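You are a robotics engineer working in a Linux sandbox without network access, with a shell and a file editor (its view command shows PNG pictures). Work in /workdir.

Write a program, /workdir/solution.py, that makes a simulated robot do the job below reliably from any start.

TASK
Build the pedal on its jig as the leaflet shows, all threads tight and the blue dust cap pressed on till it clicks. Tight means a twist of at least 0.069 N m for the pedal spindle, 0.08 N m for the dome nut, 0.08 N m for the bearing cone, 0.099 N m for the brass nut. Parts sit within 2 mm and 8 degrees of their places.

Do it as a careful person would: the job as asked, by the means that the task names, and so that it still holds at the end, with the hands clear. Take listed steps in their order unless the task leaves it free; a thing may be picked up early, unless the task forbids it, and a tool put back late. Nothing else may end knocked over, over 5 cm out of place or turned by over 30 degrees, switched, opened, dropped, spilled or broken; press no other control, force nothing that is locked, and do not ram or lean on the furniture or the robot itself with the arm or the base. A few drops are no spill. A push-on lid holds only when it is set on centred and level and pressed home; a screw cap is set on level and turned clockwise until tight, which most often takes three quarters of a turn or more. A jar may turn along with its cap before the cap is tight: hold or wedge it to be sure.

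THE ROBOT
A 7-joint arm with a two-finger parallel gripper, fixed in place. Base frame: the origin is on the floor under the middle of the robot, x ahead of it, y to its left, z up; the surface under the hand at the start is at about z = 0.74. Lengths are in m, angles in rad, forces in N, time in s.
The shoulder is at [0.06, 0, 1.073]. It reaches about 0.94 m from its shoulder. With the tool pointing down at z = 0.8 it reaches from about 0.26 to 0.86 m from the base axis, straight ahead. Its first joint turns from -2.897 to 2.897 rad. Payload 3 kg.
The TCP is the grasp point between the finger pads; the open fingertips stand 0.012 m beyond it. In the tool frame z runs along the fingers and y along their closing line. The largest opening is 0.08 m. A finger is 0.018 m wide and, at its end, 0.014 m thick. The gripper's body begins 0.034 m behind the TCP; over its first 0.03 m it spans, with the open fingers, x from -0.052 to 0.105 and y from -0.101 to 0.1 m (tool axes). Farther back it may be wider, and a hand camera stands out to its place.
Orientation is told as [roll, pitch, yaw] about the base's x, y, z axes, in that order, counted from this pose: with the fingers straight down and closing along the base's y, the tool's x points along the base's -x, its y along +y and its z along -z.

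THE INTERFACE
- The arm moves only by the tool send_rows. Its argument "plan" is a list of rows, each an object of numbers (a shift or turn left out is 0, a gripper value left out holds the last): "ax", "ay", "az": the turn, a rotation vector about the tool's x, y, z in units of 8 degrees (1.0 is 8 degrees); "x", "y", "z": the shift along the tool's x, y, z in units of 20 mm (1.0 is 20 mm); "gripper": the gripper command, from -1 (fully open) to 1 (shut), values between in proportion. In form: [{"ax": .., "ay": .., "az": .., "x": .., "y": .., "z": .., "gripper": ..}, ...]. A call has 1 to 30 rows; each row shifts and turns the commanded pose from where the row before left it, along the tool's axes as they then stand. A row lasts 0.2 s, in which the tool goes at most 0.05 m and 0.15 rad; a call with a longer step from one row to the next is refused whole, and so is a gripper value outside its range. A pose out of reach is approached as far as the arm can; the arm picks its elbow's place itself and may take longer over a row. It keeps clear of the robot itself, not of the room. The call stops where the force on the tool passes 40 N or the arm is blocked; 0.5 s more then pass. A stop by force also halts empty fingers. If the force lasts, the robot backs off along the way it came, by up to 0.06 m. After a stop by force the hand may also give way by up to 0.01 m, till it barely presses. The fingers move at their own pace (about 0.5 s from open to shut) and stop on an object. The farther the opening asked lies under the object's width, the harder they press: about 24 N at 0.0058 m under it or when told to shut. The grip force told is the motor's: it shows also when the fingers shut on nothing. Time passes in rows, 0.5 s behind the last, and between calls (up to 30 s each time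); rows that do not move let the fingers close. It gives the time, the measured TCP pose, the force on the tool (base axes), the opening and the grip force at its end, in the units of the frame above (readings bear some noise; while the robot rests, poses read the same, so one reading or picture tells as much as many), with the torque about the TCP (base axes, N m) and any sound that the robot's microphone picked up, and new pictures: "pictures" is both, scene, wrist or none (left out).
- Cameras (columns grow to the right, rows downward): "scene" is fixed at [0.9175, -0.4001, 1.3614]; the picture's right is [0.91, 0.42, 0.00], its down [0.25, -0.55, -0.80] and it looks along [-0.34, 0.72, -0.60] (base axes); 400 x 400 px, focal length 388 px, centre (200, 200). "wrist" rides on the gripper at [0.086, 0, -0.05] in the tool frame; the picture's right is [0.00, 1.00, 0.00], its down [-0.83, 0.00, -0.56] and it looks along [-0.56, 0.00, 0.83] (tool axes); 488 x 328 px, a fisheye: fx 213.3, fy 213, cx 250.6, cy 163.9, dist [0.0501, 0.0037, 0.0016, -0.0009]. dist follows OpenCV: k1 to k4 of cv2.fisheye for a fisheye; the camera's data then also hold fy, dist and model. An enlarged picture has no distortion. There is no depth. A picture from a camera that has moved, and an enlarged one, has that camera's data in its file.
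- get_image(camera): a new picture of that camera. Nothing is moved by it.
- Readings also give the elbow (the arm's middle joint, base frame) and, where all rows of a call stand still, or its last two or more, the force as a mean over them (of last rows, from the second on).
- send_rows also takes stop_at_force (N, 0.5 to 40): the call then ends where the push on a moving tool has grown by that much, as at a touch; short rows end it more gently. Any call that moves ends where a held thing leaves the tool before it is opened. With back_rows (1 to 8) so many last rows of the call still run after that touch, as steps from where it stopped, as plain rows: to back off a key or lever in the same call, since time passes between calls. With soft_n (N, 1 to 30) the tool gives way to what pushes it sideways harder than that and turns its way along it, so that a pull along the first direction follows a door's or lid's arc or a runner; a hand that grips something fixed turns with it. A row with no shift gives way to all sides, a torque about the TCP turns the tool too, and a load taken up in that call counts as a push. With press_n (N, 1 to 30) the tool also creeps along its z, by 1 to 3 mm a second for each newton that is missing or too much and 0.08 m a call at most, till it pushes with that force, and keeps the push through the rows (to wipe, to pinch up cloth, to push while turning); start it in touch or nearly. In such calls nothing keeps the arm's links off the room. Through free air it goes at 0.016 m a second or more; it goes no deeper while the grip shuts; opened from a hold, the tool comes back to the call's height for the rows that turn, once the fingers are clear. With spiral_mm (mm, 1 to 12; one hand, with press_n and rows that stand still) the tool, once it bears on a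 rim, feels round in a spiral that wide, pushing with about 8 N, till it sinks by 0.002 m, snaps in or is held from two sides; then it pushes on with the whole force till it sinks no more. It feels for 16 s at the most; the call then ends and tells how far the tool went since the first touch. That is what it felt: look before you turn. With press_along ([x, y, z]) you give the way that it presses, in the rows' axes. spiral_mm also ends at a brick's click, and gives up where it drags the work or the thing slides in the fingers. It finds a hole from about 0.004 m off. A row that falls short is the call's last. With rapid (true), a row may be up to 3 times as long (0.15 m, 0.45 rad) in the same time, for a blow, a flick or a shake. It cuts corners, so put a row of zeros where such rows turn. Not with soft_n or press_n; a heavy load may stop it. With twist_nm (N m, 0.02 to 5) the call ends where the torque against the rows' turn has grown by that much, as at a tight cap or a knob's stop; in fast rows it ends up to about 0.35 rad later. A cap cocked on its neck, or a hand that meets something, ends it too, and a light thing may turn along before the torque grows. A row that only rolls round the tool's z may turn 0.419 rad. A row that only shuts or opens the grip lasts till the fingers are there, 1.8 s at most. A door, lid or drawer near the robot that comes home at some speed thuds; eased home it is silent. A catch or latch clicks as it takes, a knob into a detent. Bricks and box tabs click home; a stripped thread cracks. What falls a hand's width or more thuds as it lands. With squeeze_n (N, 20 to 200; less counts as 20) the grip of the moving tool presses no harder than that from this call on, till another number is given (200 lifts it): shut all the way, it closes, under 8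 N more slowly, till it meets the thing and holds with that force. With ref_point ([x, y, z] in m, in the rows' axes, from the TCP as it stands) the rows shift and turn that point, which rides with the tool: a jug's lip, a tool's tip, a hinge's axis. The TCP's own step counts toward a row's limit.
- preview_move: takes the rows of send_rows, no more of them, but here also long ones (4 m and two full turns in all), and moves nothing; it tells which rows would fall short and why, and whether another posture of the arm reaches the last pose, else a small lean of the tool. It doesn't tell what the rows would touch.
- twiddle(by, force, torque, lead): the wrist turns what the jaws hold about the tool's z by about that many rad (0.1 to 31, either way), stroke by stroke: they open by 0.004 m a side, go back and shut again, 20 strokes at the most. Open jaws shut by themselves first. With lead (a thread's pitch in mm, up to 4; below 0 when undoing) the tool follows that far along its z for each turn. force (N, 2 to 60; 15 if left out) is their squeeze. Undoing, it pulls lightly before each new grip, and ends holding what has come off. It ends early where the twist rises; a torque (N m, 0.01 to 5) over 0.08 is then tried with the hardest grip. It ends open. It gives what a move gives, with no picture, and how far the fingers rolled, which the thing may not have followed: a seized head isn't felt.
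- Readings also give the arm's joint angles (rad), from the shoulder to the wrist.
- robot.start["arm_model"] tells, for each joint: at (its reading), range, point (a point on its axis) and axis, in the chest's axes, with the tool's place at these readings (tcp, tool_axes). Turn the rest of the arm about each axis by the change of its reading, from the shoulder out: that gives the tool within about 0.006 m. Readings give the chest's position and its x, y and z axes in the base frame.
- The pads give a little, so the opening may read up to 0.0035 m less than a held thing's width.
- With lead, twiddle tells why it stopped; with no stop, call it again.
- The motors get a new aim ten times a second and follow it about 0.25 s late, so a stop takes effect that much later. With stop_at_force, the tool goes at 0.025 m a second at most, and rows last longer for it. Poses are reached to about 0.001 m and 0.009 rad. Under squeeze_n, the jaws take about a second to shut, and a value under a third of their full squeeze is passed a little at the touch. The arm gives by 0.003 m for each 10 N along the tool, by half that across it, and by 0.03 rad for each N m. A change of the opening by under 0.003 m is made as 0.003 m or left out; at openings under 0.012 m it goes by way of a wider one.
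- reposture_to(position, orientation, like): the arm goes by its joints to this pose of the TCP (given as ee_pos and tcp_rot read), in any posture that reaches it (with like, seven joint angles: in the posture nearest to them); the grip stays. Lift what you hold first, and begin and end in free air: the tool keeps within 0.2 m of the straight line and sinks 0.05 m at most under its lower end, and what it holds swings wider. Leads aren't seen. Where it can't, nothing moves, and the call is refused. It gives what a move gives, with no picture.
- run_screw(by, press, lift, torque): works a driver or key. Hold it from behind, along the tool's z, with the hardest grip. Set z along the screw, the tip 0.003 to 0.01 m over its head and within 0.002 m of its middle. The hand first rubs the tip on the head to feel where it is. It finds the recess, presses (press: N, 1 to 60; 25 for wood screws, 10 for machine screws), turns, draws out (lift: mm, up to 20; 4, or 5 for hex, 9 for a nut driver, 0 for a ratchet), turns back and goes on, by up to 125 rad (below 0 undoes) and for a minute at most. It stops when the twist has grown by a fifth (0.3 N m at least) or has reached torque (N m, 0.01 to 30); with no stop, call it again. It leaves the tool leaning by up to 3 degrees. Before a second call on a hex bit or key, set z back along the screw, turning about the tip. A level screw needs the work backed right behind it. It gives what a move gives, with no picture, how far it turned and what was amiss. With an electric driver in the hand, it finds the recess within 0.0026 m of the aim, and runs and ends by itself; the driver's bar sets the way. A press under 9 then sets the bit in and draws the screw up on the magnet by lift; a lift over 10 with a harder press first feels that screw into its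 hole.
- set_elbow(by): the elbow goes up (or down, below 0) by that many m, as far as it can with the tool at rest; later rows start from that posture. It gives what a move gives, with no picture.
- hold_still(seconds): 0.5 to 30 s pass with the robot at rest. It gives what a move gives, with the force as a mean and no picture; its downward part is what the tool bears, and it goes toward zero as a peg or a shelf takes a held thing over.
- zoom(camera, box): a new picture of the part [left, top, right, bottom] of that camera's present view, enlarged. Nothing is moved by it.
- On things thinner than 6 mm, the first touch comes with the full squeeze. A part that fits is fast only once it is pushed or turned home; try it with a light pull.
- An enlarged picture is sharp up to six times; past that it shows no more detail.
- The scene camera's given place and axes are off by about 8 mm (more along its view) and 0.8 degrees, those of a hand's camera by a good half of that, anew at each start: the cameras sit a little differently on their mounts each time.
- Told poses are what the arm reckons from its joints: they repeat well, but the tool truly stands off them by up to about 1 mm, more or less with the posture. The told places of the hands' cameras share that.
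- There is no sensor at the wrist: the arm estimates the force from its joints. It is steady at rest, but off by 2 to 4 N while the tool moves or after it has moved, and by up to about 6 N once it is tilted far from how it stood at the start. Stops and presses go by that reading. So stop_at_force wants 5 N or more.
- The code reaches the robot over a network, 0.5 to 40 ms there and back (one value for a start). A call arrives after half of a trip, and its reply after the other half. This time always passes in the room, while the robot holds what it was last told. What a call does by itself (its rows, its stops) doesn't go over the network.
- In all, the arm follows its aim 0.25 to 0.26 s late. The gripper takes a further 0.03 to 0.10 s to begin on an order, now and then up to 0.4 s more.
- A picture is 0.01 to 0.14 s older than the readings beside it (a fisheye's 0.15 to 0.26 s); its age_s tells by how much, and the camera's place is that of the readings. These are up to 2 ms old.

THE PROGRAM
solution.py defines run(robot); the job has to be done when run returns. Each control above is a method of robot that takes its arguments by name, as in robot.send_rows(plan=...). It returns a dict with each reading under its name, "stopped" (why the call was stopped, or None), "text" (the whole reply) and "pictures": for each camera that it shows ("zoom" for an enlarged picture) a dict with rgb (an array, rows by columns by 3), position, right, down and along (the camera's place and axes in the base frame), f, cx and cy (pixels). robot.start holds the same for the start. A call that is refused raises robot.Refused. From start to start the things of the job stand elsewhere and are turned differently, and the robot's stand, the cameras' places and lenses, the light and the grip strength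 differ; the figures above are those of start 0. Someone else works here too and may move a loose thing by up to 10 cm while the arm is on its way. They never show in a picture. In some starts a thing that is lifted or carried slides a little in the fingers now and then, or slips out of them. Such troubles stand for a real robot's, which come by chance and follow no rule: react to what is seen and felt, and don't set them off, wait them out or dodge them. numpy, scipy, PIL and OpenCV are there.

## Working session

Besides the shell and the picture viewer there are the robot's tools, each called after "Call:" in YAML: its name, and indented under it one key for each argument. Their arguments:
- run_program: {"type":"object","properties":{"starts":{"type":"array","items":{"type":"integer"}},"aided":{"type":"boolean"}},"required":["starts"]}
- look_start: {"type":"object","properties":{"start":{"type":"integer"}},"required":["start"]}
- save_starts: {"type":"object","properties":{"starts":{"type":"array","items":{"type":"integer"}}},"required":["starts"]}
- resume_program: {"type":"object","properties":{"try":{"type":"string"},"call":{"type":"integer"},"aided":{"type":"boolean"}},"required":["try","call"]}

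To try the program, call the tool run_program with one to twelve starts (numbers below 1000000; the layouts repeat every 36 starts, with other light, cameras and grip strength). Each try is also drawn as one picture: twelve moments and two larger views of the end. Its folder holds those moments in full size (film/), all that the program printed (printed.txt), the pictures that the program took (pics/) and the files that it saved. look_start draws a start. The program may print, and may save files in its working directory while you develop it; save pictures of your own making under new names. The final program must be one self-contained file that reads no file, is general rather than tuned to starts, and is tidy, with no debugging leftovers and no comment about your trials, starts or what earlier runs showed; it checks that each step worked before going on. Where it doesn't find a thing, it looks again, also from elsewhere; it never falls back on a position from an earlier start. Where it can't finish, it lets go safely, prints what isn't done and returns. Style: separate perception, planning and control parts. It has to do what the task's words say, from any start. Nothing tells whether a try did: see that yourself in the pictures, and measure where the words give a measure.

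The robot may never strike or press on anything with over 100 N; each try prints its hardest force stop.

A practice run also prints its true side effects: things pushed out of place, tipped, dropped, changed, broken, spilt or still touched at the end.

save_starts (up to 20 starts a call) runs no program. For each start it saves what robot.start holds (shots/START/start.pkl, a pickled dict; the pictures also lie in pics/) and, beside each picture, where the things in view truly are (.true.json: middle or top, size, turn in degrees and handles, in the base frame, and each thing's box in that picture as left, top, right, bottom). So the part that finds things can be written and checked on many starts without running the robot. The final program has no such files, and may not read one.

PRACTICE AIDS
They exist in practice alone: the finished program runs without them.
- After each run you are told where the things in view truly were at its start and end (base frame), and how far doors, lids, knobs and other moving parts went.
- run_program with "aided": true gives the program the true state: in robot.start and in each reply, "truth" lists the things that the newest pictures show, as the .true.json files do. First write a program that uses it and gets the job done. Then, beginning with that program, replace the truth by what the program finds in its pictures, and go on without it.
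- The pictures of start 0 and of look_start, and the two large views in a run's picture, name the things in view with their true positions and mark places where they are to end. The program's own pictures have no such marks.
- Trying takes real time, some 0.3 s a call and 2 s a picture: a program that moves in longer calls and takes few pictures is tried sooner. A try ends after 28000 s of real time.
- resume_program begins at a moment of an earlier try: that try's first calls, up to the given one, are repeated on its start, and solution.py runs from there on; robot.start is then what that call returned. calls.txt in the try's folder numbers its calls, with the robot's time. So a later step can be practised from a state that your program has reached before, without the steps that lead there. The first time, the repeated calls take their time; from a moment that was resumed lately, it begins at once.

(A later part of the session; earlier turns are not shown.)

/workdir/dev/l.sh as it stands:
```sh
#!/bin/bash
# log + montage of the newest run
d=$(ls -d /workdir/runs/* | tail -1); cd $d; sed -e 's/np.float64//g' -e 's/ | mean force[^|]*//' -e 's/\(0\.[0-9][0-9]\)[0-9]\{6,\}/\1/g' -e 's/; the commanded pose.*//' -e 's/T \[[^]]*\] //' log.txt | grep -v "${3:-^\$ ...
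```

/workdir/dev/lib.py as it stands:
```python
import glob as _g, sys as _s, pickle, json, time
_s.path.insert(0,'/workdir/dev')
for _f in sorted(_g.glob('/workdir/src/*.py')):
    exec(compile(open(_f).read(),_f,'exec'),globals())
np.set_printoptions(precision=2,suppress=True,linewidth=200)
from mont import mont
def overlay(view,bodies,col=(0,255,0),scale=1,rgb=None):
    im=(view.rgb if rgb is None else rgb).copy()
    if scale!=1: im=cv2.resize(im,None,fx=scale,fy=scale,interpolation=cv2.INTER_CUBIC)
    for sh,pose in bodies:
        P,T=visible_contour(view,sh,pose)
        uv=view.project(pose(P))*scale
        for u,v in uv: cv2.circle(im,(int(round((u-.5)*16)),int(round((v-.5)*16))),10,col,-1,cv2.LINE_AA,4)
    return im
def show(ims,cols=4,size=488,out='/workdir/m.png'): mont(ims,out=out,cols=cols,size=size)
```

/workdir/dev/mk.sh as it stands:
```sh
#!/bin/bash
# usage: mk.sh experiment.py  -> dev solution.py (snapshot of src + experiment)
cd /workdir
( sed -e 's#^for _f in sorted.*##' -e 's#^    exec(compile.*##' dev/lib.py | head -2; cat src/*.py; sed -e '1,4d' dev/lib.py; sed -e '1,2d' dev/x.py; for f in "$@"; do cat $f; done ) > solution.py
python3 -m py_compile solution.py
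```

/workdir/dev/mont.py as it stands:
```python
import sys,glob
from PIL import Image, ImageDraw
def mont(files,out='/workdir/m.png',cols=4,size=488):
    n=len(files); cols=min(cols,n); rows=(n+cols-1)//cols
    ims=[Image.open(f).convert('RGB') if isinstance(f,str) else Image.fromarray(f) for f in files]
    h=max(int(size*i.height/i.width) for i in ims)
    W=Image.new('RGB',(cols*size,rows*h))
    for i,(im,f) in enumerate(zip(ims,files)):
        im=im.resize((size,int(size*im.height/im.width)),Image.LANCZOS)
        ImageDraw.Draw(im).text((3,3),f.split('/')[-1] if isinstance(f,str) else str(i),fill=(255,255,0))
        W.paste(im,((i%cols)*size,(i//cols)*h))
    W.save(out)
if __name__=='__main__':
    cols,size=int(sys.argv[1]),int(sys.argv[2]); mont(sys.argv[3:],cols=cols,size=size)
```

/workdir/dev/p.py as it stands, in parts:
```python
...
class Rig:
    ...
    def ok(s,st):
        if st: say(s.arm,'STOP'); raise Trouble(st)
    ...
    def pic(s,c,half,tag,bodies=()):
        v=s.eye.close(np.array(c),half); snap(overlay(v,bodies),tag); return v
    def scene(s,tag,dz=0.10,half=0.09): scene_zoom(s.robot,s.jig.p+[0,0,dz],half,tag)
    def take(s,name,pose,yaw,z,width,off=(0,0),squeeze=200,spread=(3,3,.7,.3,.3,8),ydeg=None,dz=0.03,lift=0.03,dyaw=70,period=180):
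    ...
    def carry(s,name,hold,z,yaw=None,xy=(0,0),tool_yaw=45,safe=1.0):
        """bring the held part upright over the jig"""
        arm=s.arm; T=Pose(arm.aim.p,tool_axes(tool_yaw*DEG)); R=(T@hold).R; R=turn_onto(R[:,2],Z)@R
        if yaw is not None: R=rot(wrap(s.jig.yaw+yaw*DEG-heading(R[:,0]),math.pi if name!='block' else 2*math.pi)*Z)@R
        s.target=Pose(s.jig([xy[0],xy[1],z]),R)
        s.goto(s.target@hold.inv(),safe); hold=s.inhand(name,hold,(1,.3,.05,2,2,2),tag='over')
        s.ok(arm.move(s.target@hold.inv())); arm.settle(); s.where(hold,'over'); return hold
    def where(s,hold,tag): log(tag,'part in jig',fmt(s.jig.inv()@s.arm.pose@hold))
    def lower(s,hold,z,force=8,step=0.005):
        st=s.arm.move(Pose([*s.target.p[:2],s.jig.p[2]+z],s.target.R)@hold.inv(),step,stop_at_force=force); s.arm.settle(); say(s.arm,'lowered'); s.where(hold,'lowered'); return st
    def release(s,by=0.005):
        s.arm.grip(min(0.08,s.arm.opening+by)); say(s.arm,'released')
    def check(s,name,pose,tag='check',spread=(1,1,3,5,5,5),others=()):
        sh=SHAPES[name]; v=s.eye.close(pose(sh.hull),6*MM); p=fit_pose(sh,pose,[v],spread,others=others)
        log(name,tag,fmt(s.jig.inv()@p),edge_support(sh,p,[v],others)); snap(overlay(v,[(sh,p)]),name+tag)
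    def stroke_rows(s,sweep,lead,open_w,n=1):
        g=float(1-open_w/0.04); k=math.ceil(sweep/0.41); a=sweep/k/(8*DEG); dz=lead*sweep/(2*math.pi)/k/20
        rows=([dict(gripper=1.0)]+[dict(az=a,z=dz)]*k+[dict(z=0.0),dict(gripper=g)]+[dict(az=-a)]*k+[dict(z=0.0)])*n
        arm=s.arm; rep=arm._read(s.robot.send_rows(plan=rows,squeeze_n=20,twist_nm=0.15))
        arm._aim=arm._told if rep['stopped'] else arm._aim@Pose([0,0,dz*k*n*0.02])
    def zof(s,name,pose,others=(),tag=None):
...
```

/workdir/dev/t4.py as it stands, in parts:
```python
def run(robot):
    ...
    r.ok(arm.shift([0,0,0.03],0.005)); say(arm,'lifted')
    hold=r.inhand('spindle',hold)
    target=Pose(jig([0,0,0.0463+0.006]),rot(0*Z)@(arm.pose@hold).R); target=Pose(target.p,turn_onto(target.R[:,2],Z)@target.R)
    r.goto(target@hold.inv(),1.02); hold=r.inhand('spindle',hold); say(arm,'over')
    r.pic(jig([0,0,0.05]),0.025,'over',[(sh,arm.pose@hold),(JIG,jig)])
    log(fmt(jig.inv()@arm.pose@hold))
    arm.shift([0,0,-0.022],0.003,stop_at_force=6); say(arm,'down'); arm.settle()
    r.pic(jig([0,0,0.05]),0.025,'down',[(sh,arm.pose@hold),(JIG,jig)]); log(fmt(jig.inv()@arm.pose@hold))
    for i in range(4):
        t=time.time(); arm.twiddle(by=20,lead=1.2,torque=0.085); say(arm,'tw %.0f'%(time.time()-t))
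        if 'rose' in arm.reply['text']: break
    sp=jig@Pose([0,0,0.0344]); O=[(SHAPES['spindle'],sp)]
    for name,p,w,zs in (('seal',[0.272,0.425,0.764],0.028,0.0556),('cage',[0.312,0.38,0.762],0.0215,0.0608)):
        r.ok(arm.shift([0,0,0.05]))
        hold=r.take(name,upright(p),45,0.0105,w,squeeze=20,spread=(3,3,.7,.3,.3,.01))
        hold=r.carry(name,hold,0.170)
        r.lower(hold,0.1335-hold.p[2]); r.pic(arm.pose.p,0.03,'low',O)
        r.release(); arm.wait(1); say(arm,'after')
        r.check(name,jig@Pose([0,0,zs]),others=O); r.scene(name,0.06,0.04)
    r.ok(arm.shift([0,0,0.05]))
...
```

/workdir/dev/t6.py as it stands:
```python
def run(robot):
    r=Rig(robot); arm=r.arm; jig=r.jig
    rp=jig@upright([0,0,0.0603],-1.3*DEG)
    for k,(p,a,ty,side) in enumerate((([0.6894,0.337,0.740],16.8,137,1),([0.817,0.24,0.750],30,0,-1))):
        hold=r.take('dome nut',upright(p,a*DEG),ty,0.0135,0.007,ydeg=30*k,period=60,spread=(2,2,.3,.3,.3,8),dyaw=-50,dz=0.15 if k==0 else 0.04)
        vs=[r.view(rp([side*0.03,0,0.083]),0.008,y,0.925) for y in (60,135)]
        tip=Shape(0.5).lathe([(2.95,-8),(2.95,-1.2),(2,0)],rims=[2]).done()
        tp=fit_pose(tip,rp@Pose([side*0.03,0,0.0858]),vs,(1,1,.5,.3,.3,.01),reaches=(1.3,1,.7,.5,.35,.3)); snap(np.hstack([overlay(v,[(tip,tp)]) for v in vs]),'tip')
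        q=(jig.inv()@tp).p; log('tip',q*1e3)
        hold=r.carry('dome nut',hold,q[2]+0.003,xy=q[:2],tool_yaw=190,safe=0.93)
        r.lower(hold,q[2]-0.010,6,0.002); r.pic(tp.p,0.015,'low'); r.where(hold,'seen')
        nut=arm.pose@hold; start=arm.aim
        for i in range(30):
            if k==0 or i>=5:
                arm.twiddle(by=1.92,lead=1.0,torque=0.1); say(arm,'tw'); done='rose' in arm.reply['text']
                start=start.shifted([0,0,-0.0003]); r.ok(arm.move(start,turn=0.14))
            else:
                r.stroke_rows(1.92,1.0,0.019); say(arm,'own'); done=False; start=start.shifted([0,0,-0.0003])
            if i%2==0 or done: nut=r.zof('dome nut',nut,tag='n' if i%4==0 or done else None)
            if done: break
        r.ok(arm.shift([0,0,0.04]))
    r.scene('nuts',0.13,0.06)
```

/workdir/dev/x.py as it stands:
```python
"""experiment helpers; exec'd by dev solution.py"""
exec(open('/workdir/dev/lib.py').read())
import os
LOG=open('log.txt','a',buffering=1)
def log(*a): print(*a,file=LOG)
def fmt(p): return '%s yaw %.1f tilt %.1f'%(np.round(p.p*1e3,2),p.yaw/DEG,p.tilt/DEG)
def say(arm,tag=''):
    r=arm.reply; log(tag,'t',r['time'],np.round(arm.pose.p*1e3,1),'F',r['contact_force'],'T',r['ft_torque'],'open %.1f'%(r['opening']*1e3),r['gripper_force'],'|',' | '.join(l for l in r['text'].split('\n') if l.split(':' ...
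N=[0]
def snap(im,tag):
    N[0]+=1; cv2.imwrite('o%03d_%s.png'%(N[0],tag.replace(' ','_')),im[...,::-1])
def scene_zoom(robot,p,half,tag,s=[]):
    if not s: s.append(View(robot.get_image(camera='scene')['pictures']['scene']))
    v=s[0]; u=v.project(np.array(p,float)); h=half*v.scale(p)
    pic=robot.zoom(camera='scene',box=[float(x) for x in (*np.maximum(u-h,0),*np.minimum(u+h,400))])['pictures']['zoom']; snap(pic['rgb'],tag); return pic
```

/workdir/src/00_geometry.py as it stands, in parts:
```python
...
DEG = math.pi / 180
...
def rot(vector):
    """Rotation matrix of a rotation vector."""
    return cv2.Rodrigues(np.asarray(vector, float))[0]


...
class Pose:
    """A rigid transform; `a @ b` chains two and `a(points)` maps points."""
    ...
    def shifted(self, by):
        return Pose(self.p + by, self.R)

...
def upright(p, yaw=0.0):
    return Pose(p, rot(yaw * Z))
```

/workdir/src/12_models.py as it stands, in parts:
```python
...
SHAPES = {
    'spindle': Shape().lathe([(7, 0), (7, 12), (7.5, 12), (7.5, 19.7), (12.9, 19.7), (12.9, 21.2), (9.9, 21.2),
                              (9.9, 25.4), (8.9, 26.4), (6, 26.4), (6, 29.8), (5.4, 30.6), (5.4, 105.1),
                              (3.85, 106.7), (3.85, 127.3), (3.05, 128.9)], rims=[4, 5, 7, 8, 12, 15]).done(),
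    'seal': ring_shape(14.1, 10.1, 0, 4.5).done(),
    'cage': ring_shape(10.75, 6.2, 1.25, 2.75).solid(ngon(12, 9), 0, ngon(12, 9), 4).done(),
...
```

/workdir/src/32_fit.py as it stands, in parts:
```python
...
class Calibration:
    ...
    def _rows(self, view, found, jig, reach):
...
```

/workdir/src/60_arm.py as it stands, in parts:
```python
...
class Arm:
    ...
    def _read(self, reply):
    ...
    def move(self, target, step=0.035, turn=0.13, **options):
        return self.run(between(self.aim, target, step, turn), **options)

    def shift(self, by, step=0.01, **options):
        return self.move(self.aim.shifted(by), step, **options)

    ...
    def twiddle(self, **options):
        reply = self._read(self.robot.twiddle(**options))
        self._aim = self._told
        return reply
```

View /workdir/m.png

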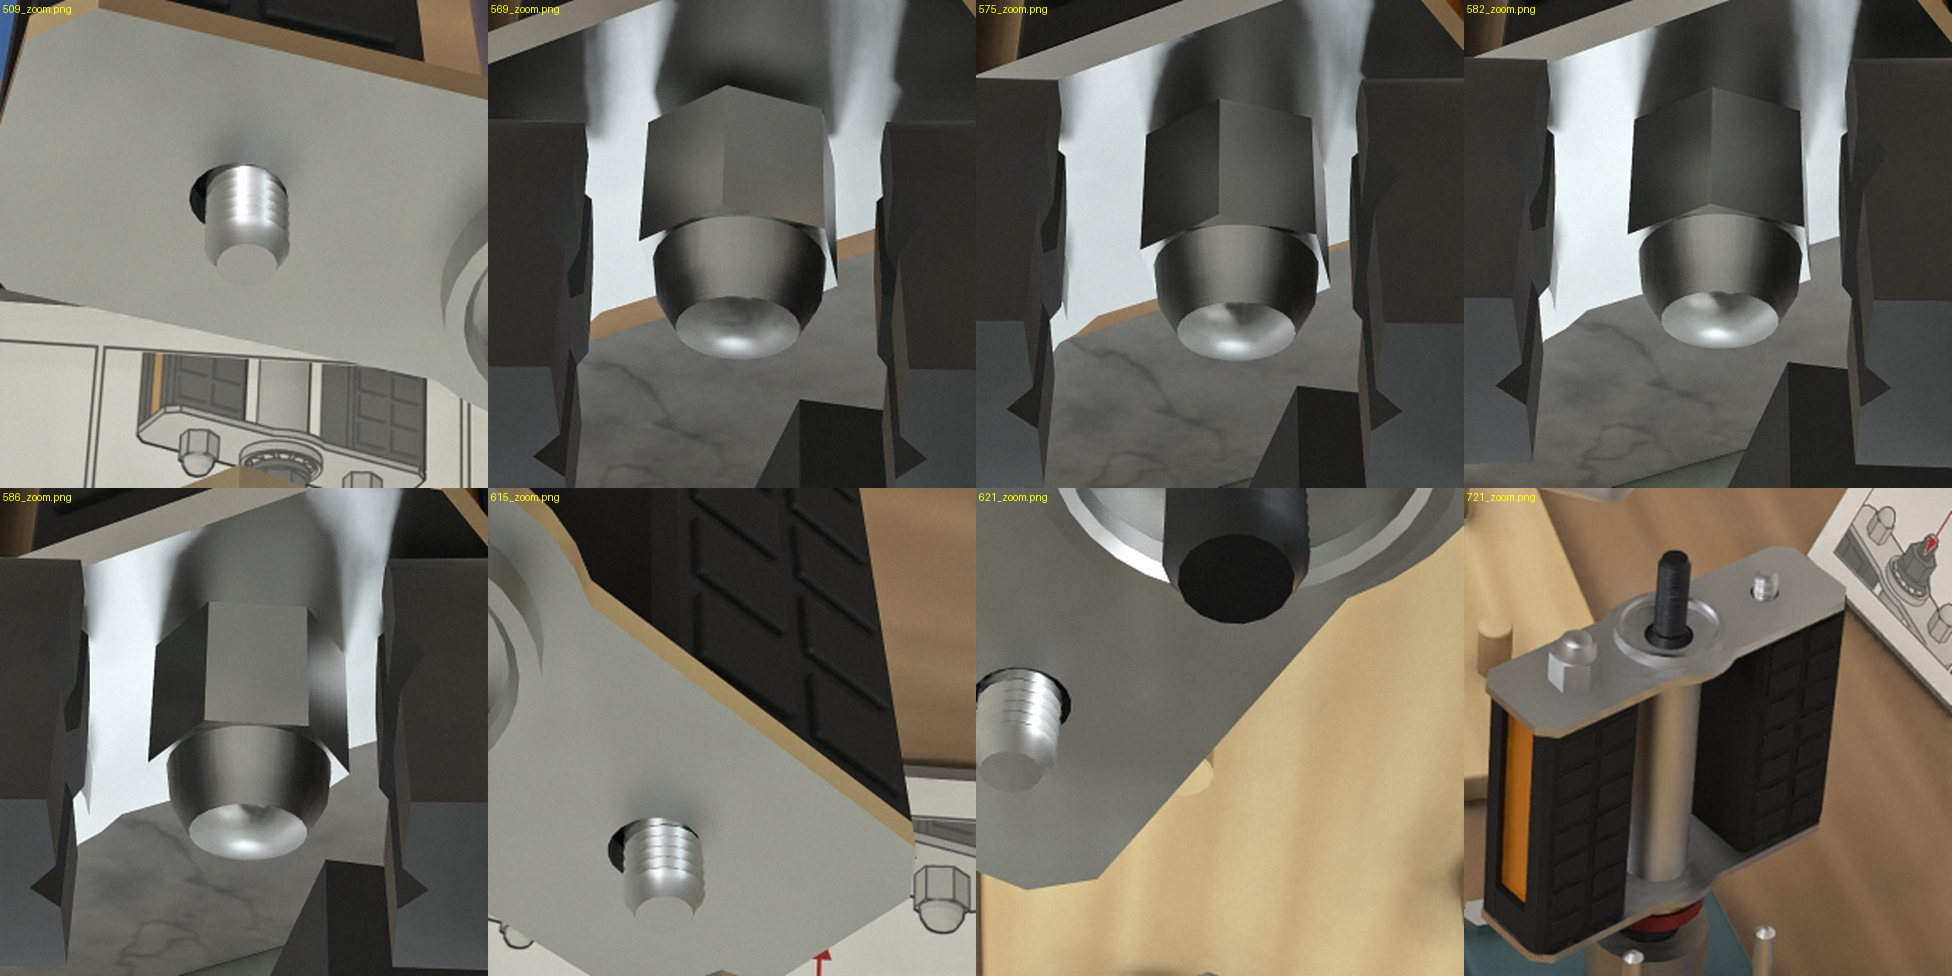

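```bash
cd /workdir
python3 - <<'E'
s=open('/workdir/dev/p.py').read()
a=s.index("    def stroke_rows"); b=s.index("    def zof")
s=s[:a]+'''    def strokes(s,start,sweep,open_w,n,dz=0.0):
        g=float(1-open_w/0.04); k=math.ceil(sweep/0.415); arm=s.arm
        for i in range(n):
            poses=[start]+[start@Pose([0,0,dz*(j+1)/k],rot(sweep*(j+1)/k*Z)) for j in range(k)]; end=poses[-1]; start=start@Pose([0,0,dz])
            poses+=[end,end]+[start@Pose(R=rot(sweep*(k-j-1)/k*Z)) for j in range(k)]
            rows,last=arm._rows([arm.aim]+poses[1:]); rows[0]['gripper']=1.0; rows[k+2]['gripper']=g
            rows=[{a:(0.0 if abs(b)<2e-3 and a!='gripper' else b) for a,b in r.items()} for r in rows]
            rep=arm._read(s.robot.send_rows(plan=rows,squeeze_n=20)); arm._aim=last; s.ok(rep['stopped'])
        return start
    def tighten(s,start,sweep,torque,name,nut,n=8,force=15):
        arm=s.arm
        for i in range(n):
            arm.twiddle(by=sweep,lead=1.0,torque=torque,force=force); say(arm,'tw'); done='rose' in arm.reply['text']
            s.ok(arm.move(start,turn=0.14)); nut=s.zof(name,nut,tag='n' if done else None); say(arm,'back')
            if done: break
        return nut
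'''+s[b:]
open('/workdir/dev/p.py','w').write(s)
s=open('/workdir/dev/t6.py').read()
a=s.index("        for i in range(30)"); b=s.index("        r.ok(arm.shift([0,0,0.04]))")
s=s[:a]+'''        for i in range(4):
            start=r.strokes(start,2.07,0.017,4,0.00016); say(arm,'own'); nut=r.zof('dome nut',nut.shifted([0,0,-0.0013]),tag='n')
        nut=r.tighten(start,2.07,0.13,'dome nut',nut)
'''+s[b:]
s=s.replace("tool_yaw=190","tool_yaw=194")
open('/workdir/dev/t6.py','w').write(s)
E
dev/mk.sh dev/p.py dev/t6.py
```

```text
(no output)
```

Call:
resume_program:
  try: "017_start53"
  call: 444

```text
start 53: the program ran to its end; ended at 919 s after 154 calls; force stops 0; side effects: none; picture: runs/020_start53/film.png
truly, at the start (base frame, m): red seal ring middle [0.272, 0.425, 0.766], turned -49.0 degrees; ball cage middle [0.312, 0.38, 0.764], turned -49.0 degrees; ball cage middle [0.352, 0.335, 0.764], turned -49.0 degrees; rod plate middle [0.535, 0.25, 0.783], turned 57.0 degrees; pedal barrel middle [0.471, 0.467, 0.785], turned -49.0 degrees; rubber block middle [0.468, 0.342, 0.775], turned -144.0 degrees; amber reflector middle [0.67, 0.257, 0.779], turned -45.0 degrees; rubber block middle [0.622, 0.046, 0.775], turned -105.0 degrees; amber reflector middle [0.711, 0.216, 0.779], turned -45.0 degrees; cup plate middle [0.351, 0.415, 0.767], turned -49.0 degrees; cone washer middle [0.668, 0.173, 0.763], turned -45.0 degrees; pedal spindle middle [0.414, 0.53, 0.816], turned -49.0 degrees; dome nut middle [0.817, 0.24, 0.756], turned -150.0 degrees; dome nut middle [0.689, 0.337, 0.746], turned -163.0 degrees; bearing cone middle [0.627, 0.214, 0.766], turned -45.0 degrees; brass nut middle [0.709, 0.132, 0.763], turned -45.0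 degrees
truly, at the end (base frame, m): red seal ring middle [0.576, 0.35, 0.798], turned -57.0 degrees; ball cage middle [0.352, 0.335, 0.764], turned -49.0 degrees; rod plate middle [0.577, 0.35, 0.843], turned 133.0 degrees; pedal barrel middle [0.577, 0.35, 0.842], turned -45.0 degrees; rubber block middle [0.599, 0.326, 0.842], turned -47.0 degrees; amber reflector middle [0.606, 0.319, 0.846], turned -47.0 degrees; rubber block middle [0.554, 0.375, 0.842], turned 130.0 degrees; cup plate middle [0.577, 0.35, 0.88], turned -48.0 degrees; cone washer middle [0.668, 0.173, 0.763], turned -45.0 degrees; pedal spindle middle [0.576, 0.35, 0.839], turned -37.0 degrees; dome nut middle [0.556, 0.372, 0.886], turned 153.0 degrees; dome nut middle [0.597, 0.328, 0.886], turned -46.0 degrees; bearing cone middle [0.627, 0.214, 0.766], turned -45.0 degrees; brass nut middle [0.709, 0.132, 0.763], turned -45.0 degrees; blue dust cap middle [0.659, 0.378, 0.754], turned -74.0 degrees; steel parts board middle [0.383, 0.442, 0.754], turned -49.0 degrees
```

```bash
cd /workdir; dev/l.sh 7 280 '^pre\|^lifted\|^released\|^repos\|in hand\|^closed'
```

```text
dome nut at [690.34 336.98 740.67] yaw 16.8 tilt 0.3 ((0.89), 334)
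tip [ 29.82  -0.46 146.48]
over part in jig [ 29.64  -0.44 149.67] yaw 118.2 tilt 0.3
lowered t 670.7 [596.3 328.  899.9] F [1.1, 0.9, -0.2] open 11.5 41.8
lowered part in jig [ 29.78  -0.15 146.27] yaw 118.2 tilt 0.3
seen part in jig [ 29.68  -0.18 146.27] yaw 118.2 tilt 0.3
own t 684.6 [596.6 327.4 899.4] F [-0.8, -0.8, -1.3] open 16.6 0.0 | 
dome nut now [ 29.74  -0.22 144.26] yaw 137.2 tilt 0.3 0.43
own t 701.1 [596.2 328.7 900. ] F [1.4, -0.8, -1.7] open 17.3 0.1 | 
dome nut now [ 29.82  -0.25 142.79] yaw -160.0 tilt 0.2 0.46
own t 717.1 [596.  327.6 899.8] F [2.0, 0.4, -1.1] open 17.3 0.0 | 
dome nut now [ 29.88  -0.31 141.57] yaw -153.3 tilt 0.3 0.57
own t 733.2 [596.2 328.3 899.6] F [-0.8, -0.3, -1.6] open 17.3 0.1 | 
dome nut now [ 29.97  -0.37 139.84] yaw -152.3 tilt 0.2 0.52
tw t 741.8 [596.6 327.8 899.4] F [0.2, -0.2, -2.1] open 18.2 0.1| fingers rolled: 2.077 | strokes: 2
dome nut now [ 30.05  -0.45 139.41] yaw -89.8 tilt 0.4 0.62
back t 746.4 [595.8 327.9 897.8] F [-0.8, 1.3, -0.3] open 18.2 0.0
tw t 767.1 [597.  327.8 898.1] F [0.4, -0.4, -1.6] open 18.2 0.0| fingers rolled: 1.431 | strokes: 4 | stopped: the twist at the wrist rose to the torque asked for
dome nut now [ 29.94  -0.53 139.12] yaw -120.5 tilt 0.3 0.78
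back t 771.0 [595.9 328.4 896.8] F [-0.1, -1.6, -1.5] open 18.2 0.0
dome nut at [818.1  239.65 750.08] yaw 29.7 tilt 0.4 ((0.89), 307)
tip [-29.87   0.52 146.56]
over part in jig [-29.63   0.24 149.67] yaw -91.0 tilt 0.3
lowered t 821.1 [558.3 371.5 898.7] F [0.8, 0.8, -1.4] open 10.2 42.1
lowered part in jig [-29.64   0.2  144.97] yaw -91.0 tilt 0.2
seen part in jig [-29.98   0.15 145.05] yaw -91.0 tilt 0.1
own t 836.0 [558.9 371.5 898.7] F [1.4, 1.1, -2.1] open 17.4 0.0 | 
dome nut now [-30.12   0.21 142.99] yaw -89.3 tilt 0.4 0.52
own t 852.1 [558.5 371.8 899. ] F [1.2, 1.4, -2.4] open 17.4 0.1 | 
dome nut now [-30.16   0.22 141.98] yaw -89.8 tilt 0.4 0.87
own t 868.2 [558.4 371.3 898.3] F [0.7, 0.4, -1.8] open 17.4 0.1 | 
dome nut now [-30.22   0.18 140.5 ] yaw -88.7 tilt 0.4 0.85
own t 884.0 [558.  372.1 899.3] F [1.0, -0.5, -2.1] open 17.3 0.0 | 
dome nut now [-30.33   0.2  138.89] yaw -87.9 tilt 0.4 0.61
tw t 894.9 [557.8 371.9 899.1] F [1.3, -0.2, -1.3] open 17.4 0.1| fingers rolled: 2.077 | strokes: 2
dome nut now [-30.33   0.22 138.47] yaw -82.4 tilt 0.3 0.78
back t 899.4 [557.5 371.8 895.9] F [0.4, -1.4, 0.3] open 17.4 0.5
tw t 913.9 [558.  371.9 896.6] F [2.2, 1.5, -2.1] open 18.6 0.1| fingers rolled: 1.117 | strokes: 3 | stopped: the twist at the wrist rose to the torque asked for
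dome nut now [-30.34   0.28 138.76] yaw -42.5 tilt 0.4 0.83
back t 917.4 [557.8 372.1 896.6] F [0.9, -1.0, -0.5] open 18.6 0.1
598 918.9 s zoom
```

```bash
cd /workdir
python3 - <<'E'
s=open('/workdir/dev/p.py').read()
s=s.replace("""            rows=[{a:(0.0 if abs(b)<2e-3 and a!='gripper' else b) for a,b in r.items()} for r in rows]\n""","")
open('/workdir/dev/p.py','w').write(s)
s=open('/workdir/dev/x.py').read()
s=s.replace("log(tag,'t',r['time'],","log(tag,'t',r['time'],'(%d)'%(time.time()-T0),").replace("N=[0]","N=[0]; T0=time.time()")
open('/workdir/dev/x.py','w').write(s)
E
cat > dev/t7.py <<'E'
def run(robot):
    r=Rig(robot); arm=r.arm; jig=r.jig
    sp=jig@Pose([0,0,0.0344]); O=[(SHAPES['spindle'],sp)]
    hold=r.take('cage',upright([0.352,0.335,0.762]),-45,0.0105,0.0215,squeeze=20,spread=(3,3,.3,.3,.3,.01),dz=0.13)
    hold=r.carry('cage',hold,0.167,tool_yaw=135); r.lower(hold,0.146); r.release(); r.check('cage',jig@Pose([0,0,0.14]),others=O)
    r.ok(arm.shift([0,0,0.04]))
    def screw(name,p,z,w,seat,torque,zmin):
        hold=r.take(name,upright(p,-45*DEG),105,z,w,ydeg=30,period=60,spread=(2,2,.3,.3,.3,8),dyaw=-50,dz=0.13)
        hold=r.carry(name,hold,0.167,tool_yaw=190); r.lower(hold,0.150,6,0.002); r.pic(arm.pose.p,0.02,'low'); r.where(hold,'seen')
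        nut=arm.pose@hold; start=arm.aim
        for i in range(14):
            left=(nut.p[2]-jig.p[2]-seat)*1e3; n=int(min(8,(left-0.8)/0.345))
            if n<1: break
            dz=max(0,min(n*0.00033,start.p[2]-jig.p[2]-zmin))/n
            start=r.strokes(start,1.92,w+0.007,n,dz); say(arm,'own %d'%n); nut=r.zof(name,nut.shifted([0,0,-0.00033*n]),tag='n',others=O)
        nut=r.tighten(start,1.92,torque,name,nut,n=14); r.ok(arm.shift([0,0,0.03]))
        return nut
    cone=screw('cone',[0.627,0.214,0.760],0.0175,0.015,0.1435,0.13,0.158)
    hold=r.take('washer',upright([0.668,0.173,0.762]),135,0.0105,0.018,squeeze=20,spread=(3,3,.3,.3,.3,.01),dz=0.13,dyaw=-50)
    hold=r.carry('washer',hold,0.167,tool_yaw=135); r.lower(hold,cone.p[2]-jig.p[2]+0.014); r.release(); r.check('washer',cone@Pose([0,0,0.012]),others=O)
    r.ok(arm.shift([0,0,0.04]))
    screw('brass nut',[0.709,0.132,0.760],0.013,0.013,cone.p[2]-jig.p[2]+0.014,0.16,0.169)
    r.scene('nuts',0.14,0.05)
E
dev/mk.sh dev/p.py dev/t7.py
```

```text
(no output)
```

Call:
resume_program:
  try: "020_start53"
  call: 597

```text
start 53: the program ran to its end; ended at 1308 s after 215 calls; force stops 0; side effects: none; picture: runs/021_start53/film.png
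truly, at the start (base frame, m): red seal ring middle [0.272, 0.425, 0.766], turned -49.0 degrees; ball cage middle [0.312, 0.38, 0.764], turned -49.0 degrees; ball cage middle [0.352, 0.335, 0.764], turned -49.0 degrees; rod plate middle [0.535, 0.25, 0.783], turned 57.0 degrees; pedal barrel middle [0.471, 0.467, 0.785], turned -49.0 degrees; rubber block middle [0.468, 0.342, 0.775], turned -144.0 degrees; amber reflector middle [0.67, 0.257, 0.779], turned -45.0 degrees; rubber block middle [0.622, 0.046, 0.775], turned -105.0 degrees; amber reflector middle [0.711, 0.216, 0.779], turned -45.0 degrees; cup plate middle [0.351, 0.415, 0.767], turned -49.0 degrees; cone washer middle [0.668, 0.173, 0.763], turned -45.0 degrees; pedal spindle middle [0.414, 0.53, 0.816], turned -49.0 degrees; dome nut middle [0.817, 0.24, 0.756], turned -150.0 degrees; dome nut middle [0.689, 0.337, 0.746], turned -163.0 degrees; bearing cone middle [0.627, 0.214, 0.766], turned -45.0 degrees; brass nut middle [0.709, 0.132, 0.763], turned -45.0 degrees
truly, at the end (base frame, m): red seal ring middle [0.576, 0.35, 0.798], turned -69.0 degrees; ball cage middle [0.576, 0.35, 0.882], turned 105.0 degrees; rod plate middle [0.576, 0.35, 0.843], turned 136.0 degrees; pedal barrel middle [0.576, 0.35, 0.842], turned -41.0 degrees; rubber block middle [0.6, 0.327, 0.842], turned -44.0 degrees; amber reflector middle [0.607, 0.321, 0.846], turned -44.0 degrees; rubber block middle [0.552, 0.373, 0.842], turned 133.0 degrees; cup plate middle [0.576, 0.35, 0.88], turned -45.0 degrees; cone washer middle [0.576, 0.35, 0.896], turned -51.0 degrees; pedal spindle middle [0.576, 0.35, 0.838], turned -49.0 degrees; dome nut middle [0.554, 0.371, 0.886], turned 157.0 degrees; dome nut middle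 [0.598, 0.329, 0.886], turned -42.0 degrees; bearing cone middle [0.576, 0.35, 0.888], turned -81.0 degrees; brass nut middle [0.576, 0.35, 0.9], turned -168.0 degrees; blue dust cap middle [0.659, 0.378, 0.754], turned -74.0 degrees; pedal leaflet middle [0.753, 0.53, 0.873], turned -35.0 degrees
```

```bash
cd /workdir; dev/l.sh 7 280 '^pre\|^lifted\|^released\|^repos\|^back'
```

```text
cage at [352.18 335.67 763.55] yaw 0.0 tilt 0.6 ((0.83), 225)
closed t 944.7 (890) [351.5 335.5 774.3] F [0.2, -0.2, -2.5] open 20.3 20.0
cage in hand closed [ 0.37  0.07 10.45] [-0.28  0.02  0.02] was [-0.31  0.   10.44] ((0.77), 70)
cage in hand lifted [ 0.63 -0.01 10.46] [0.48 0.44 0.  ] was [ 0.37  0.07 10.45] ((0.91), 72)
cage in hand over [ 1.2  -0.08 10.47] [ 0.58 -3.9   0.03] was [ 0.63 -0.01 10.46] ((0.58), 72)
over part in jig [  0.12   0.48 167.  ] yaw -135.4 tilt 0.3
lowered t 962.9 (924) [575.4 351.4 898.2] F [1.0, -0.3, 1.8] open 20.2 19.9
lowered part in jig [ -0.54  -0.28 147.59] yaw -135.4 tilt 0.3
cage check [  1.01   0.84 141.63] yaw -0.0 tilt 1.2 ((0.87), 97)
cone at [628.07 214.17 760.49] yaw -45.0 tilt 0.0 ((0.81), 432)
closed t 988.5 (957) [627.3 214.2 777.8] F [0.6, 1.1, -1.3] open 14.2 41.9
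cone in hand closed [ 0.19 -0.1  17.52] [0.19 0.1  0.04] was [ 0.2   0.   17.54] ((0.88), 127)
cone in hand lifted [ 0.11 -0.11 17.51] [-0.01 -0.02  0.13] was [ 0.19 -0.1  17.52] ((0.94), 127)
cone in hand over [ 0.06 -0.1  17.5 ] [-0.02 -0.08 -0.11] was [ 0.11 -0.11 17.51] ((0.97), 127)
over part in jig [ -0.29  -0.5  166.73] yaw 84.8 tilt 0.2
lowered t 1004.5 (993) [576.9 349.9 907.6] F [-0.1, 1.4, -1.3] open 14.2 41.9
lowered part in jig [ -0.36  -0.28 149.82] yaw 84.8 tilt 0.2
seen part in jig [ -0.51  -0.24 149.81] yaw 84.8 tilt 0.2
own 8 t 1034.4 (1099) [576.3 350.4 903.6] F [1.5, 1.5, -0.8] open 22.4 0.0 | 
cone now [ -0.42  -0.3  147.14] yaw 93.6 tilt 0.2 0.53
own 8 t 1065.7 (1207) [577.  348.7 900. ] F [1.2, 0.8, -2.5] open 22.2 0.0 | 
cone now [ -0.29  -0.34 145.16] yaw 143.6 tilt 0.3 0.50
own 2 t 1073.9 (1238) [576.9 349.8 899.2] F [0.5, 0.7, -2.2] open 22.1 0.0 | 
cone now [ -0.29  -0.33 145.12] yaw 144.1 tilt 0.5 0.57
own 2 t 1081.9 (1262) [577.1 349.8 898.1] F [0.3, 0.9, -0.5] open 21.8 0.1 | 
cone now [ -0.29  -0.36 145.25] yaw 144.2 tilt 0.6 0.61
own 2 t 1089.6 (1285) [576.4 350.4 896.6] F [0.9, 0.7, -1.3] open 22.1 0.0 | 
cone now [ -0.3   -0.34 145.04] yaw 144.2 tilt 0.8 0.56
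own 2 t 1098.0 (1320) [576.2 350.4 895.8] F [1.0, -0.1, -0.3] open 22.2 0.0 | 
cone now [ -0.27  -0.33 144.99] yaw 144.0 tilt 1.0 0.63
own 2 t 1106.2 (1361) [577.3 349.7 895.9] F [0.6, 0.0, 2.2] open 21.9 0.1 | 
cone now [ -0.38  -0.36 142.72] yaw 144.1 tilt 0.5 0.92
tw t 1120.5 (1426) [577.2 349.7 897. ] F [1.9, 1.0, -1.9] open 32.0 0.1| fingers rolled: 0.733 | strokes: 2 | stopped: the twist at the wrist rose to the torque asked for
cone now [ -0.32  -0.37 142.74] yaw -155.6 tilt 0.2 0.89
washer at [668.91 173.07 762.75] yaw 0.0 tilt 0.2 ((0.85), 247)
closed t 1147.3 (1467) [668.6 173.1 773.8] F [-0.7, 0.2, -2.3] open 16.5 20.5
washer in hand closed [ 0.87 -0.01 10.9 ] [ 0.01  0.59 -0.  ] was [ 0.49  0.   10.89] ((0.84), 87)
washer in hand lifted [ 1.01 -0.03 10.9 ] [ 0.02  0.2  -0.01] was [ 0.87 -0.01 10.9 ] ((0.83), 87)
washer in hand over [ 1.12 -0.1  10.9 ] [ 0.25  0.07 -0.02] was [ 1.01 -0.03 10.9 ] ((0.91), 87)
over part in jig [  0.05  -0.55 167.02] yaw 45.0 tilt 0.3
lowered t 1161.0 (1513) [576.2 350.1 908. ] F [1.0, -0.5, -0.9] open 16.5 20.4
lowered part in jig [  0.05  -0.55 156.81] yaw 45.0 tilt 0.3
washer check [ -0.92  -0.29 154.54] yaw -155.5 tilt 0.1 ((0.87), 104)
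brass nut at [710.06 131.84 760.46] yaw -44.9 tilt 0.2 ((0.91), 244)
closed t 1186.3 (1552) [709.4 132.  774. ] F [1.8, -0.3, -0.7] open 12.0 42.0
brass nut in hand closed [ 0.37 -0.04 13.55] [0.15 0.26 0.3 ] was [ 0.35  0.   13.54] ((0.90), 75)
brass nut in hand lifted [ 0.29 -0.03 13.56] [-0.01  0.01 -0.16] was [ 0.37 -0.04 13.55] ((0.96), 75)
brass nut in hand over [ 0.37 -0.02 13.57] [-0.03 -0.13 -0.01] was [ 0.29 -0.03 13.56] ((0.99), 75)
over part in jig [ -0.28  -0.6  167.74] yaw 84.8 tilt 0.1
lowered t 1201.3 (1595) [577.  349.6 916.3] F [0.2, 0.8, -1.0] open 12.0 42.2
lowered part in jig [  0.21  -0.1  162.44] yaw 84.8 tilt 0.1
seen part in jig [ -0.01  -0.26 162.52] yaw 84.7 tilt 0.1
own 8 t 1230.8 (1689) [576.3 349.4 911.9] F [0.8, -0.8, -0.7] open 19.5 0.0 | 
brass nut now [ -0.05  -0.32 159.68] yaw 93.7 tilt 0.0 0.94
own 6 t 1254.6 (1757) [576.6 349.3 909. ] F [1.9, 0.3, -2.5] open 19.5 0.1 | 
brass nut now [ -0.11  -0.28 157.73] yaw 93.9 tilt 0.0 0.89
tw t 1263.1 (1789) [577.2 349.8 909.7] F [1.5, 0.8, -1.8] open 22.6 0.1| fingers rolled: 1.92 | strokes: 2
brass nut now [ -0.14  -0.27 156.87] yaw 94.2 tilt 0.0 0.95
tw t 1274.9 (1818) [576.9 349.9 910.5] F [0.5, 0.2, -0.5] open 21.4 0.1| fingers rolled: 1.92 | strokes: 2
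brass nut now [ -0.14  -0.33 156.72] yaw 94.8 tilt 0.1 0.86
tw t 1288.4 (1856) [577.1 349.3 911.7] F [1.8, 0.7, -2.6] open 21.0 0.0| fingers rolled: 1.92 | strokes: 2
brass nut now [ -0.1   -0.33 156.36] yaw 118.0 tilt 0.1 0.93
tw t 1304.5 (1892) [577.  349.9 911.5] F [0.1, -1.6, -2.3] open 23.5 0.0| fingers rolled: 0.384 | strokes: 2 | stopped: the twist at the wrist rose to the torque asked for
brass nut now [ -0.14  -0.35 156.33] yaw 176.9 tilt 0.0 0.93
812 1308.1 s zoom
```

View /workdir/m.png

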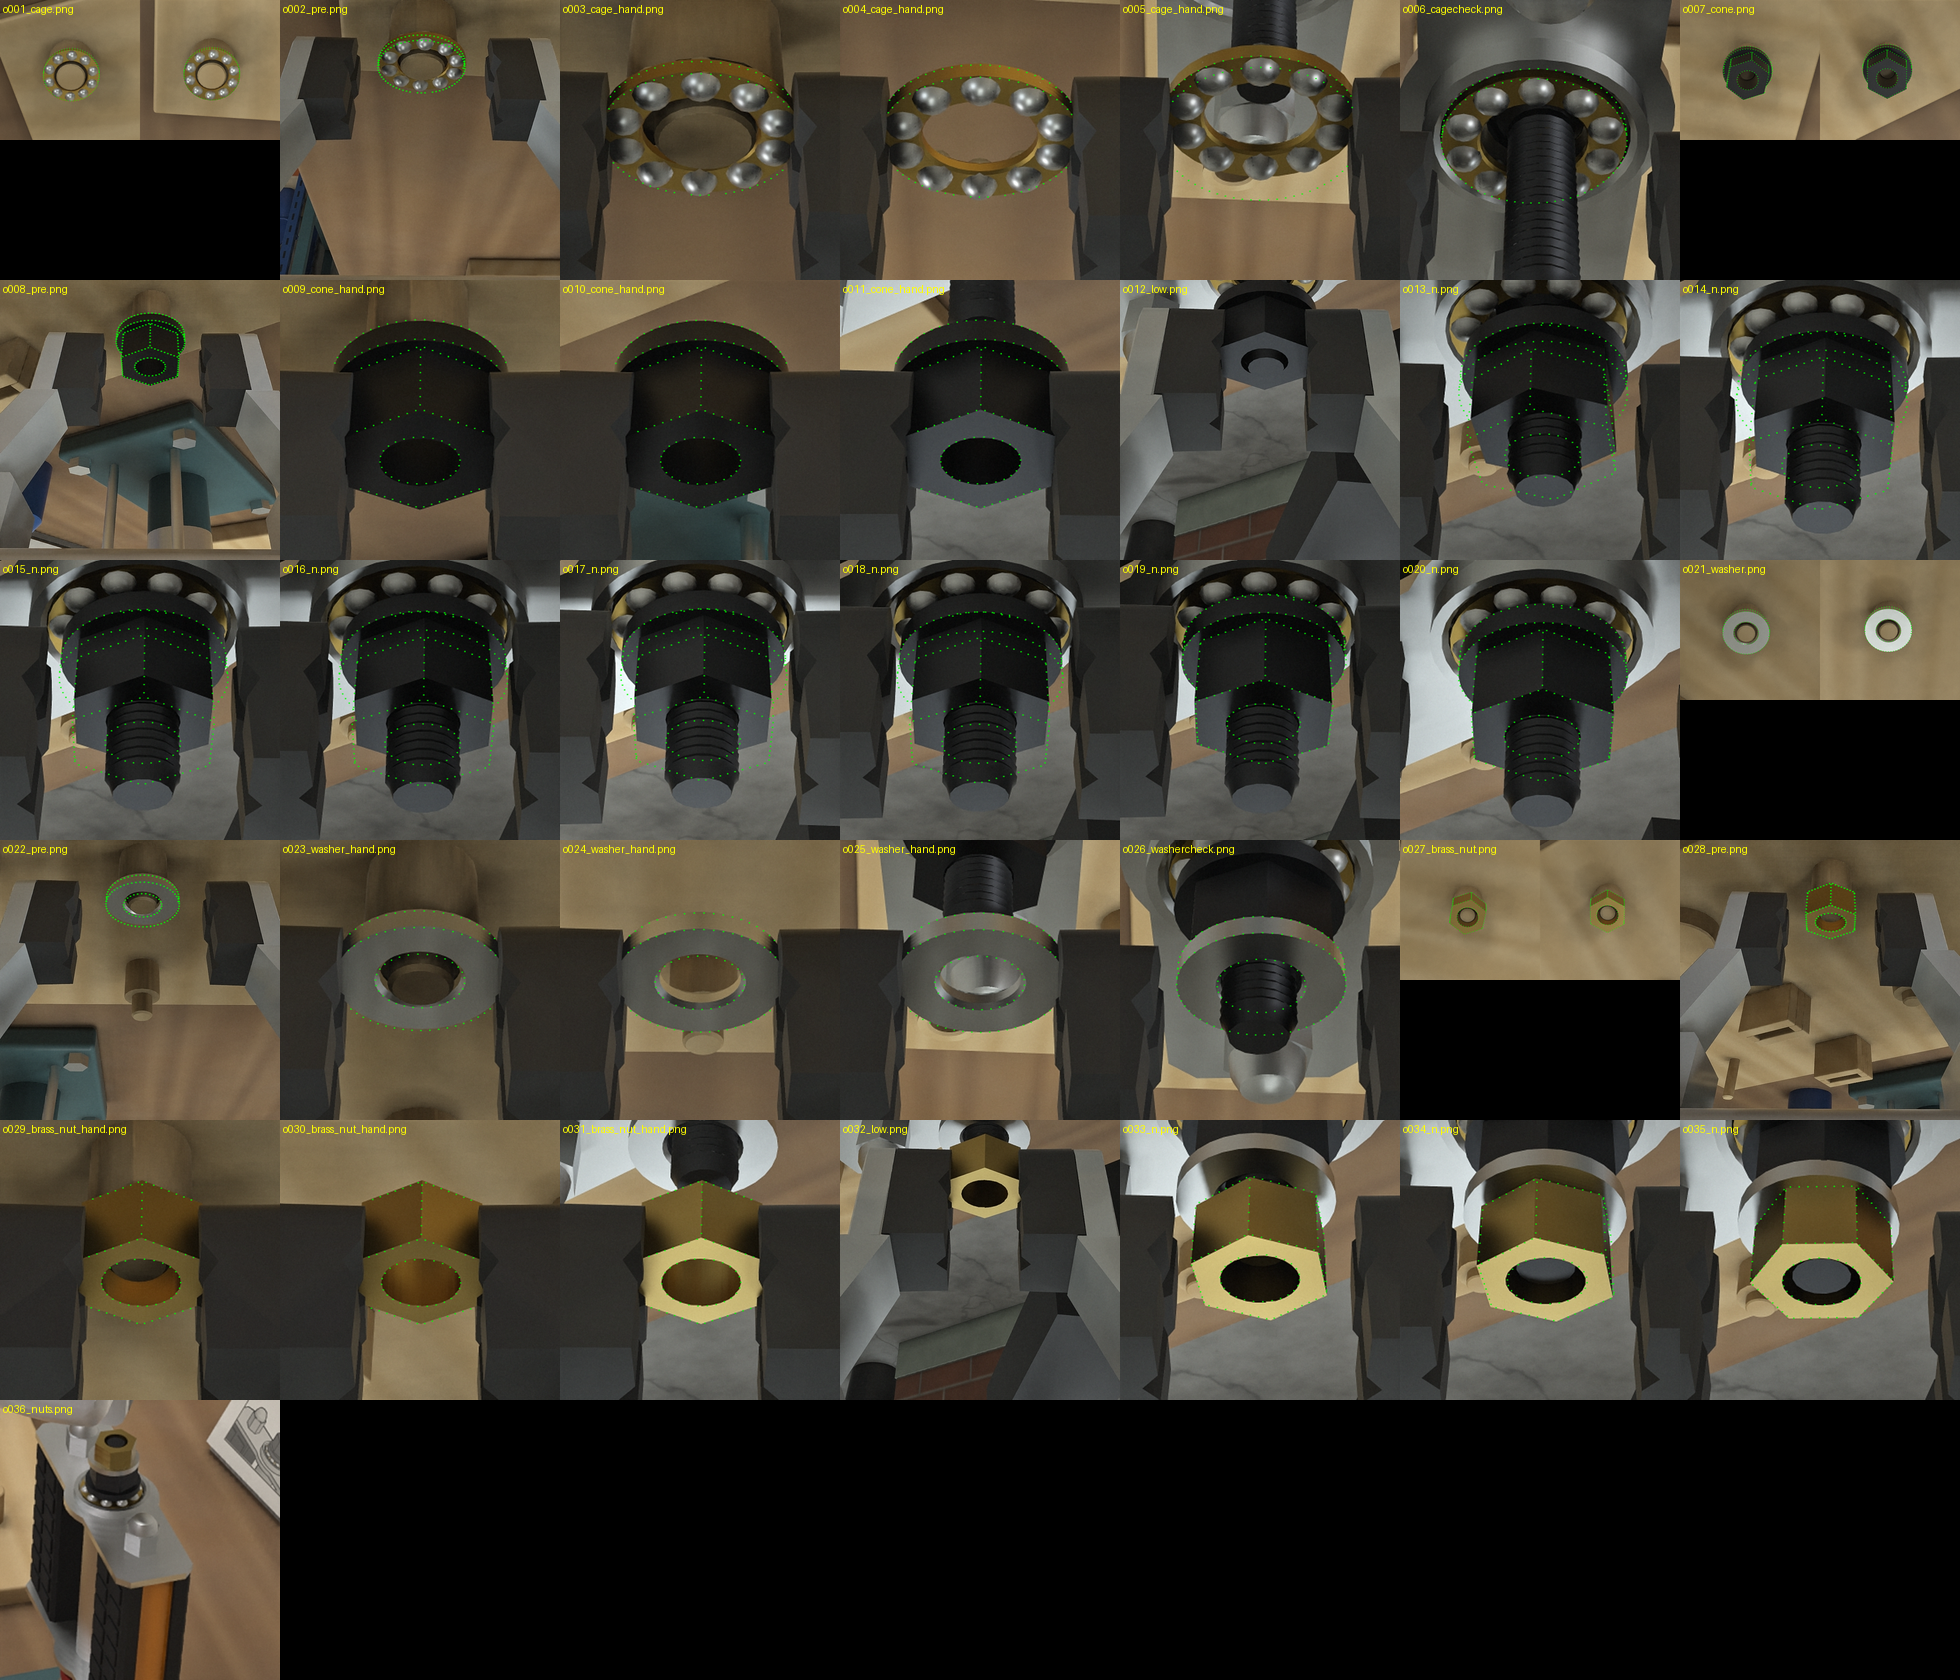

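```bash
cd /workdir
python3 - <<'E'
import glob,json,re
for r in ('016_start53','017_start53','020_start53','021_start53'):
    fs=sorted(glob.glob(f'runs/{r}/pics/*_zoom.png')); print(r,len(fs), [f.split('/')[-1][:-9] for f in fs][:100])
print(open(sorted(glob.glob('runs/021_start53/pics/*_zoom.json'))[0]).read())
E
```

```text
016_start53 79 ['004', '008', '009', '014', '018', '023', '027', '028', '035', '041', '047', '053', '059', '064', '068', '072', '075', '081', '082', '086', '099', '104', '109', '112', '115', '121', '126', '130', '132', '139', '143', '149', '152', '155', '161', '166', '169', '170', '179', '183', '188', '191', '194', '200', '205', '208', '209', '217', '221', '226', '230', '233', '238', '243', '247', '248', '254', '259', '266', '270', '275', '278', '281', '287', '290', '295', '301', '306', '312', '315', '318', '323', '326', '331', '334', '339', '345', '351', '355']
017_start53 34 ['340', '346', '352', '356', '362', '365', '368', '373', '376', '379', '382', '387', '393', '399', '403', '408', '411', '415', '420', '423', '426', '429', '432', '437', '442', '448', '452', '457', '460', '464', '469', '474', '477', '479']
020_start53 31 ['488', '492', '497', '500', '503', '509', '514', '520', '525', '531', '538', '544', '551', '555', '560', '568', '572', '577', '580', '583', '588', '595', '600', '605', '611', '617', '624', '630', '634', '639', '642']
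021_start53 43 ['650', '654', '659', '662', '665', '671', '678', '686', '690', '695', '698', '701', '706', '711', '722', '732', '737', '741', '745', '749', '753', '757', '765', '769', '774', '777', '780', '785', '792', '799', '803', '808', '811', '815', '820', '825', '835', '844', '848', '852', '856', '860', '863']
{"position": [0.2716, 0.2982, 0.9463], "right": [-0.4243, 0.9055, -0.0009], "down": [0.7492, 0.3517, 0.5612], "along": [0.5085, 0.2375, -0.8276], "f": 1801.3, "cx": 254.6, "cy": 519.7, "age_s": 0.22}
```

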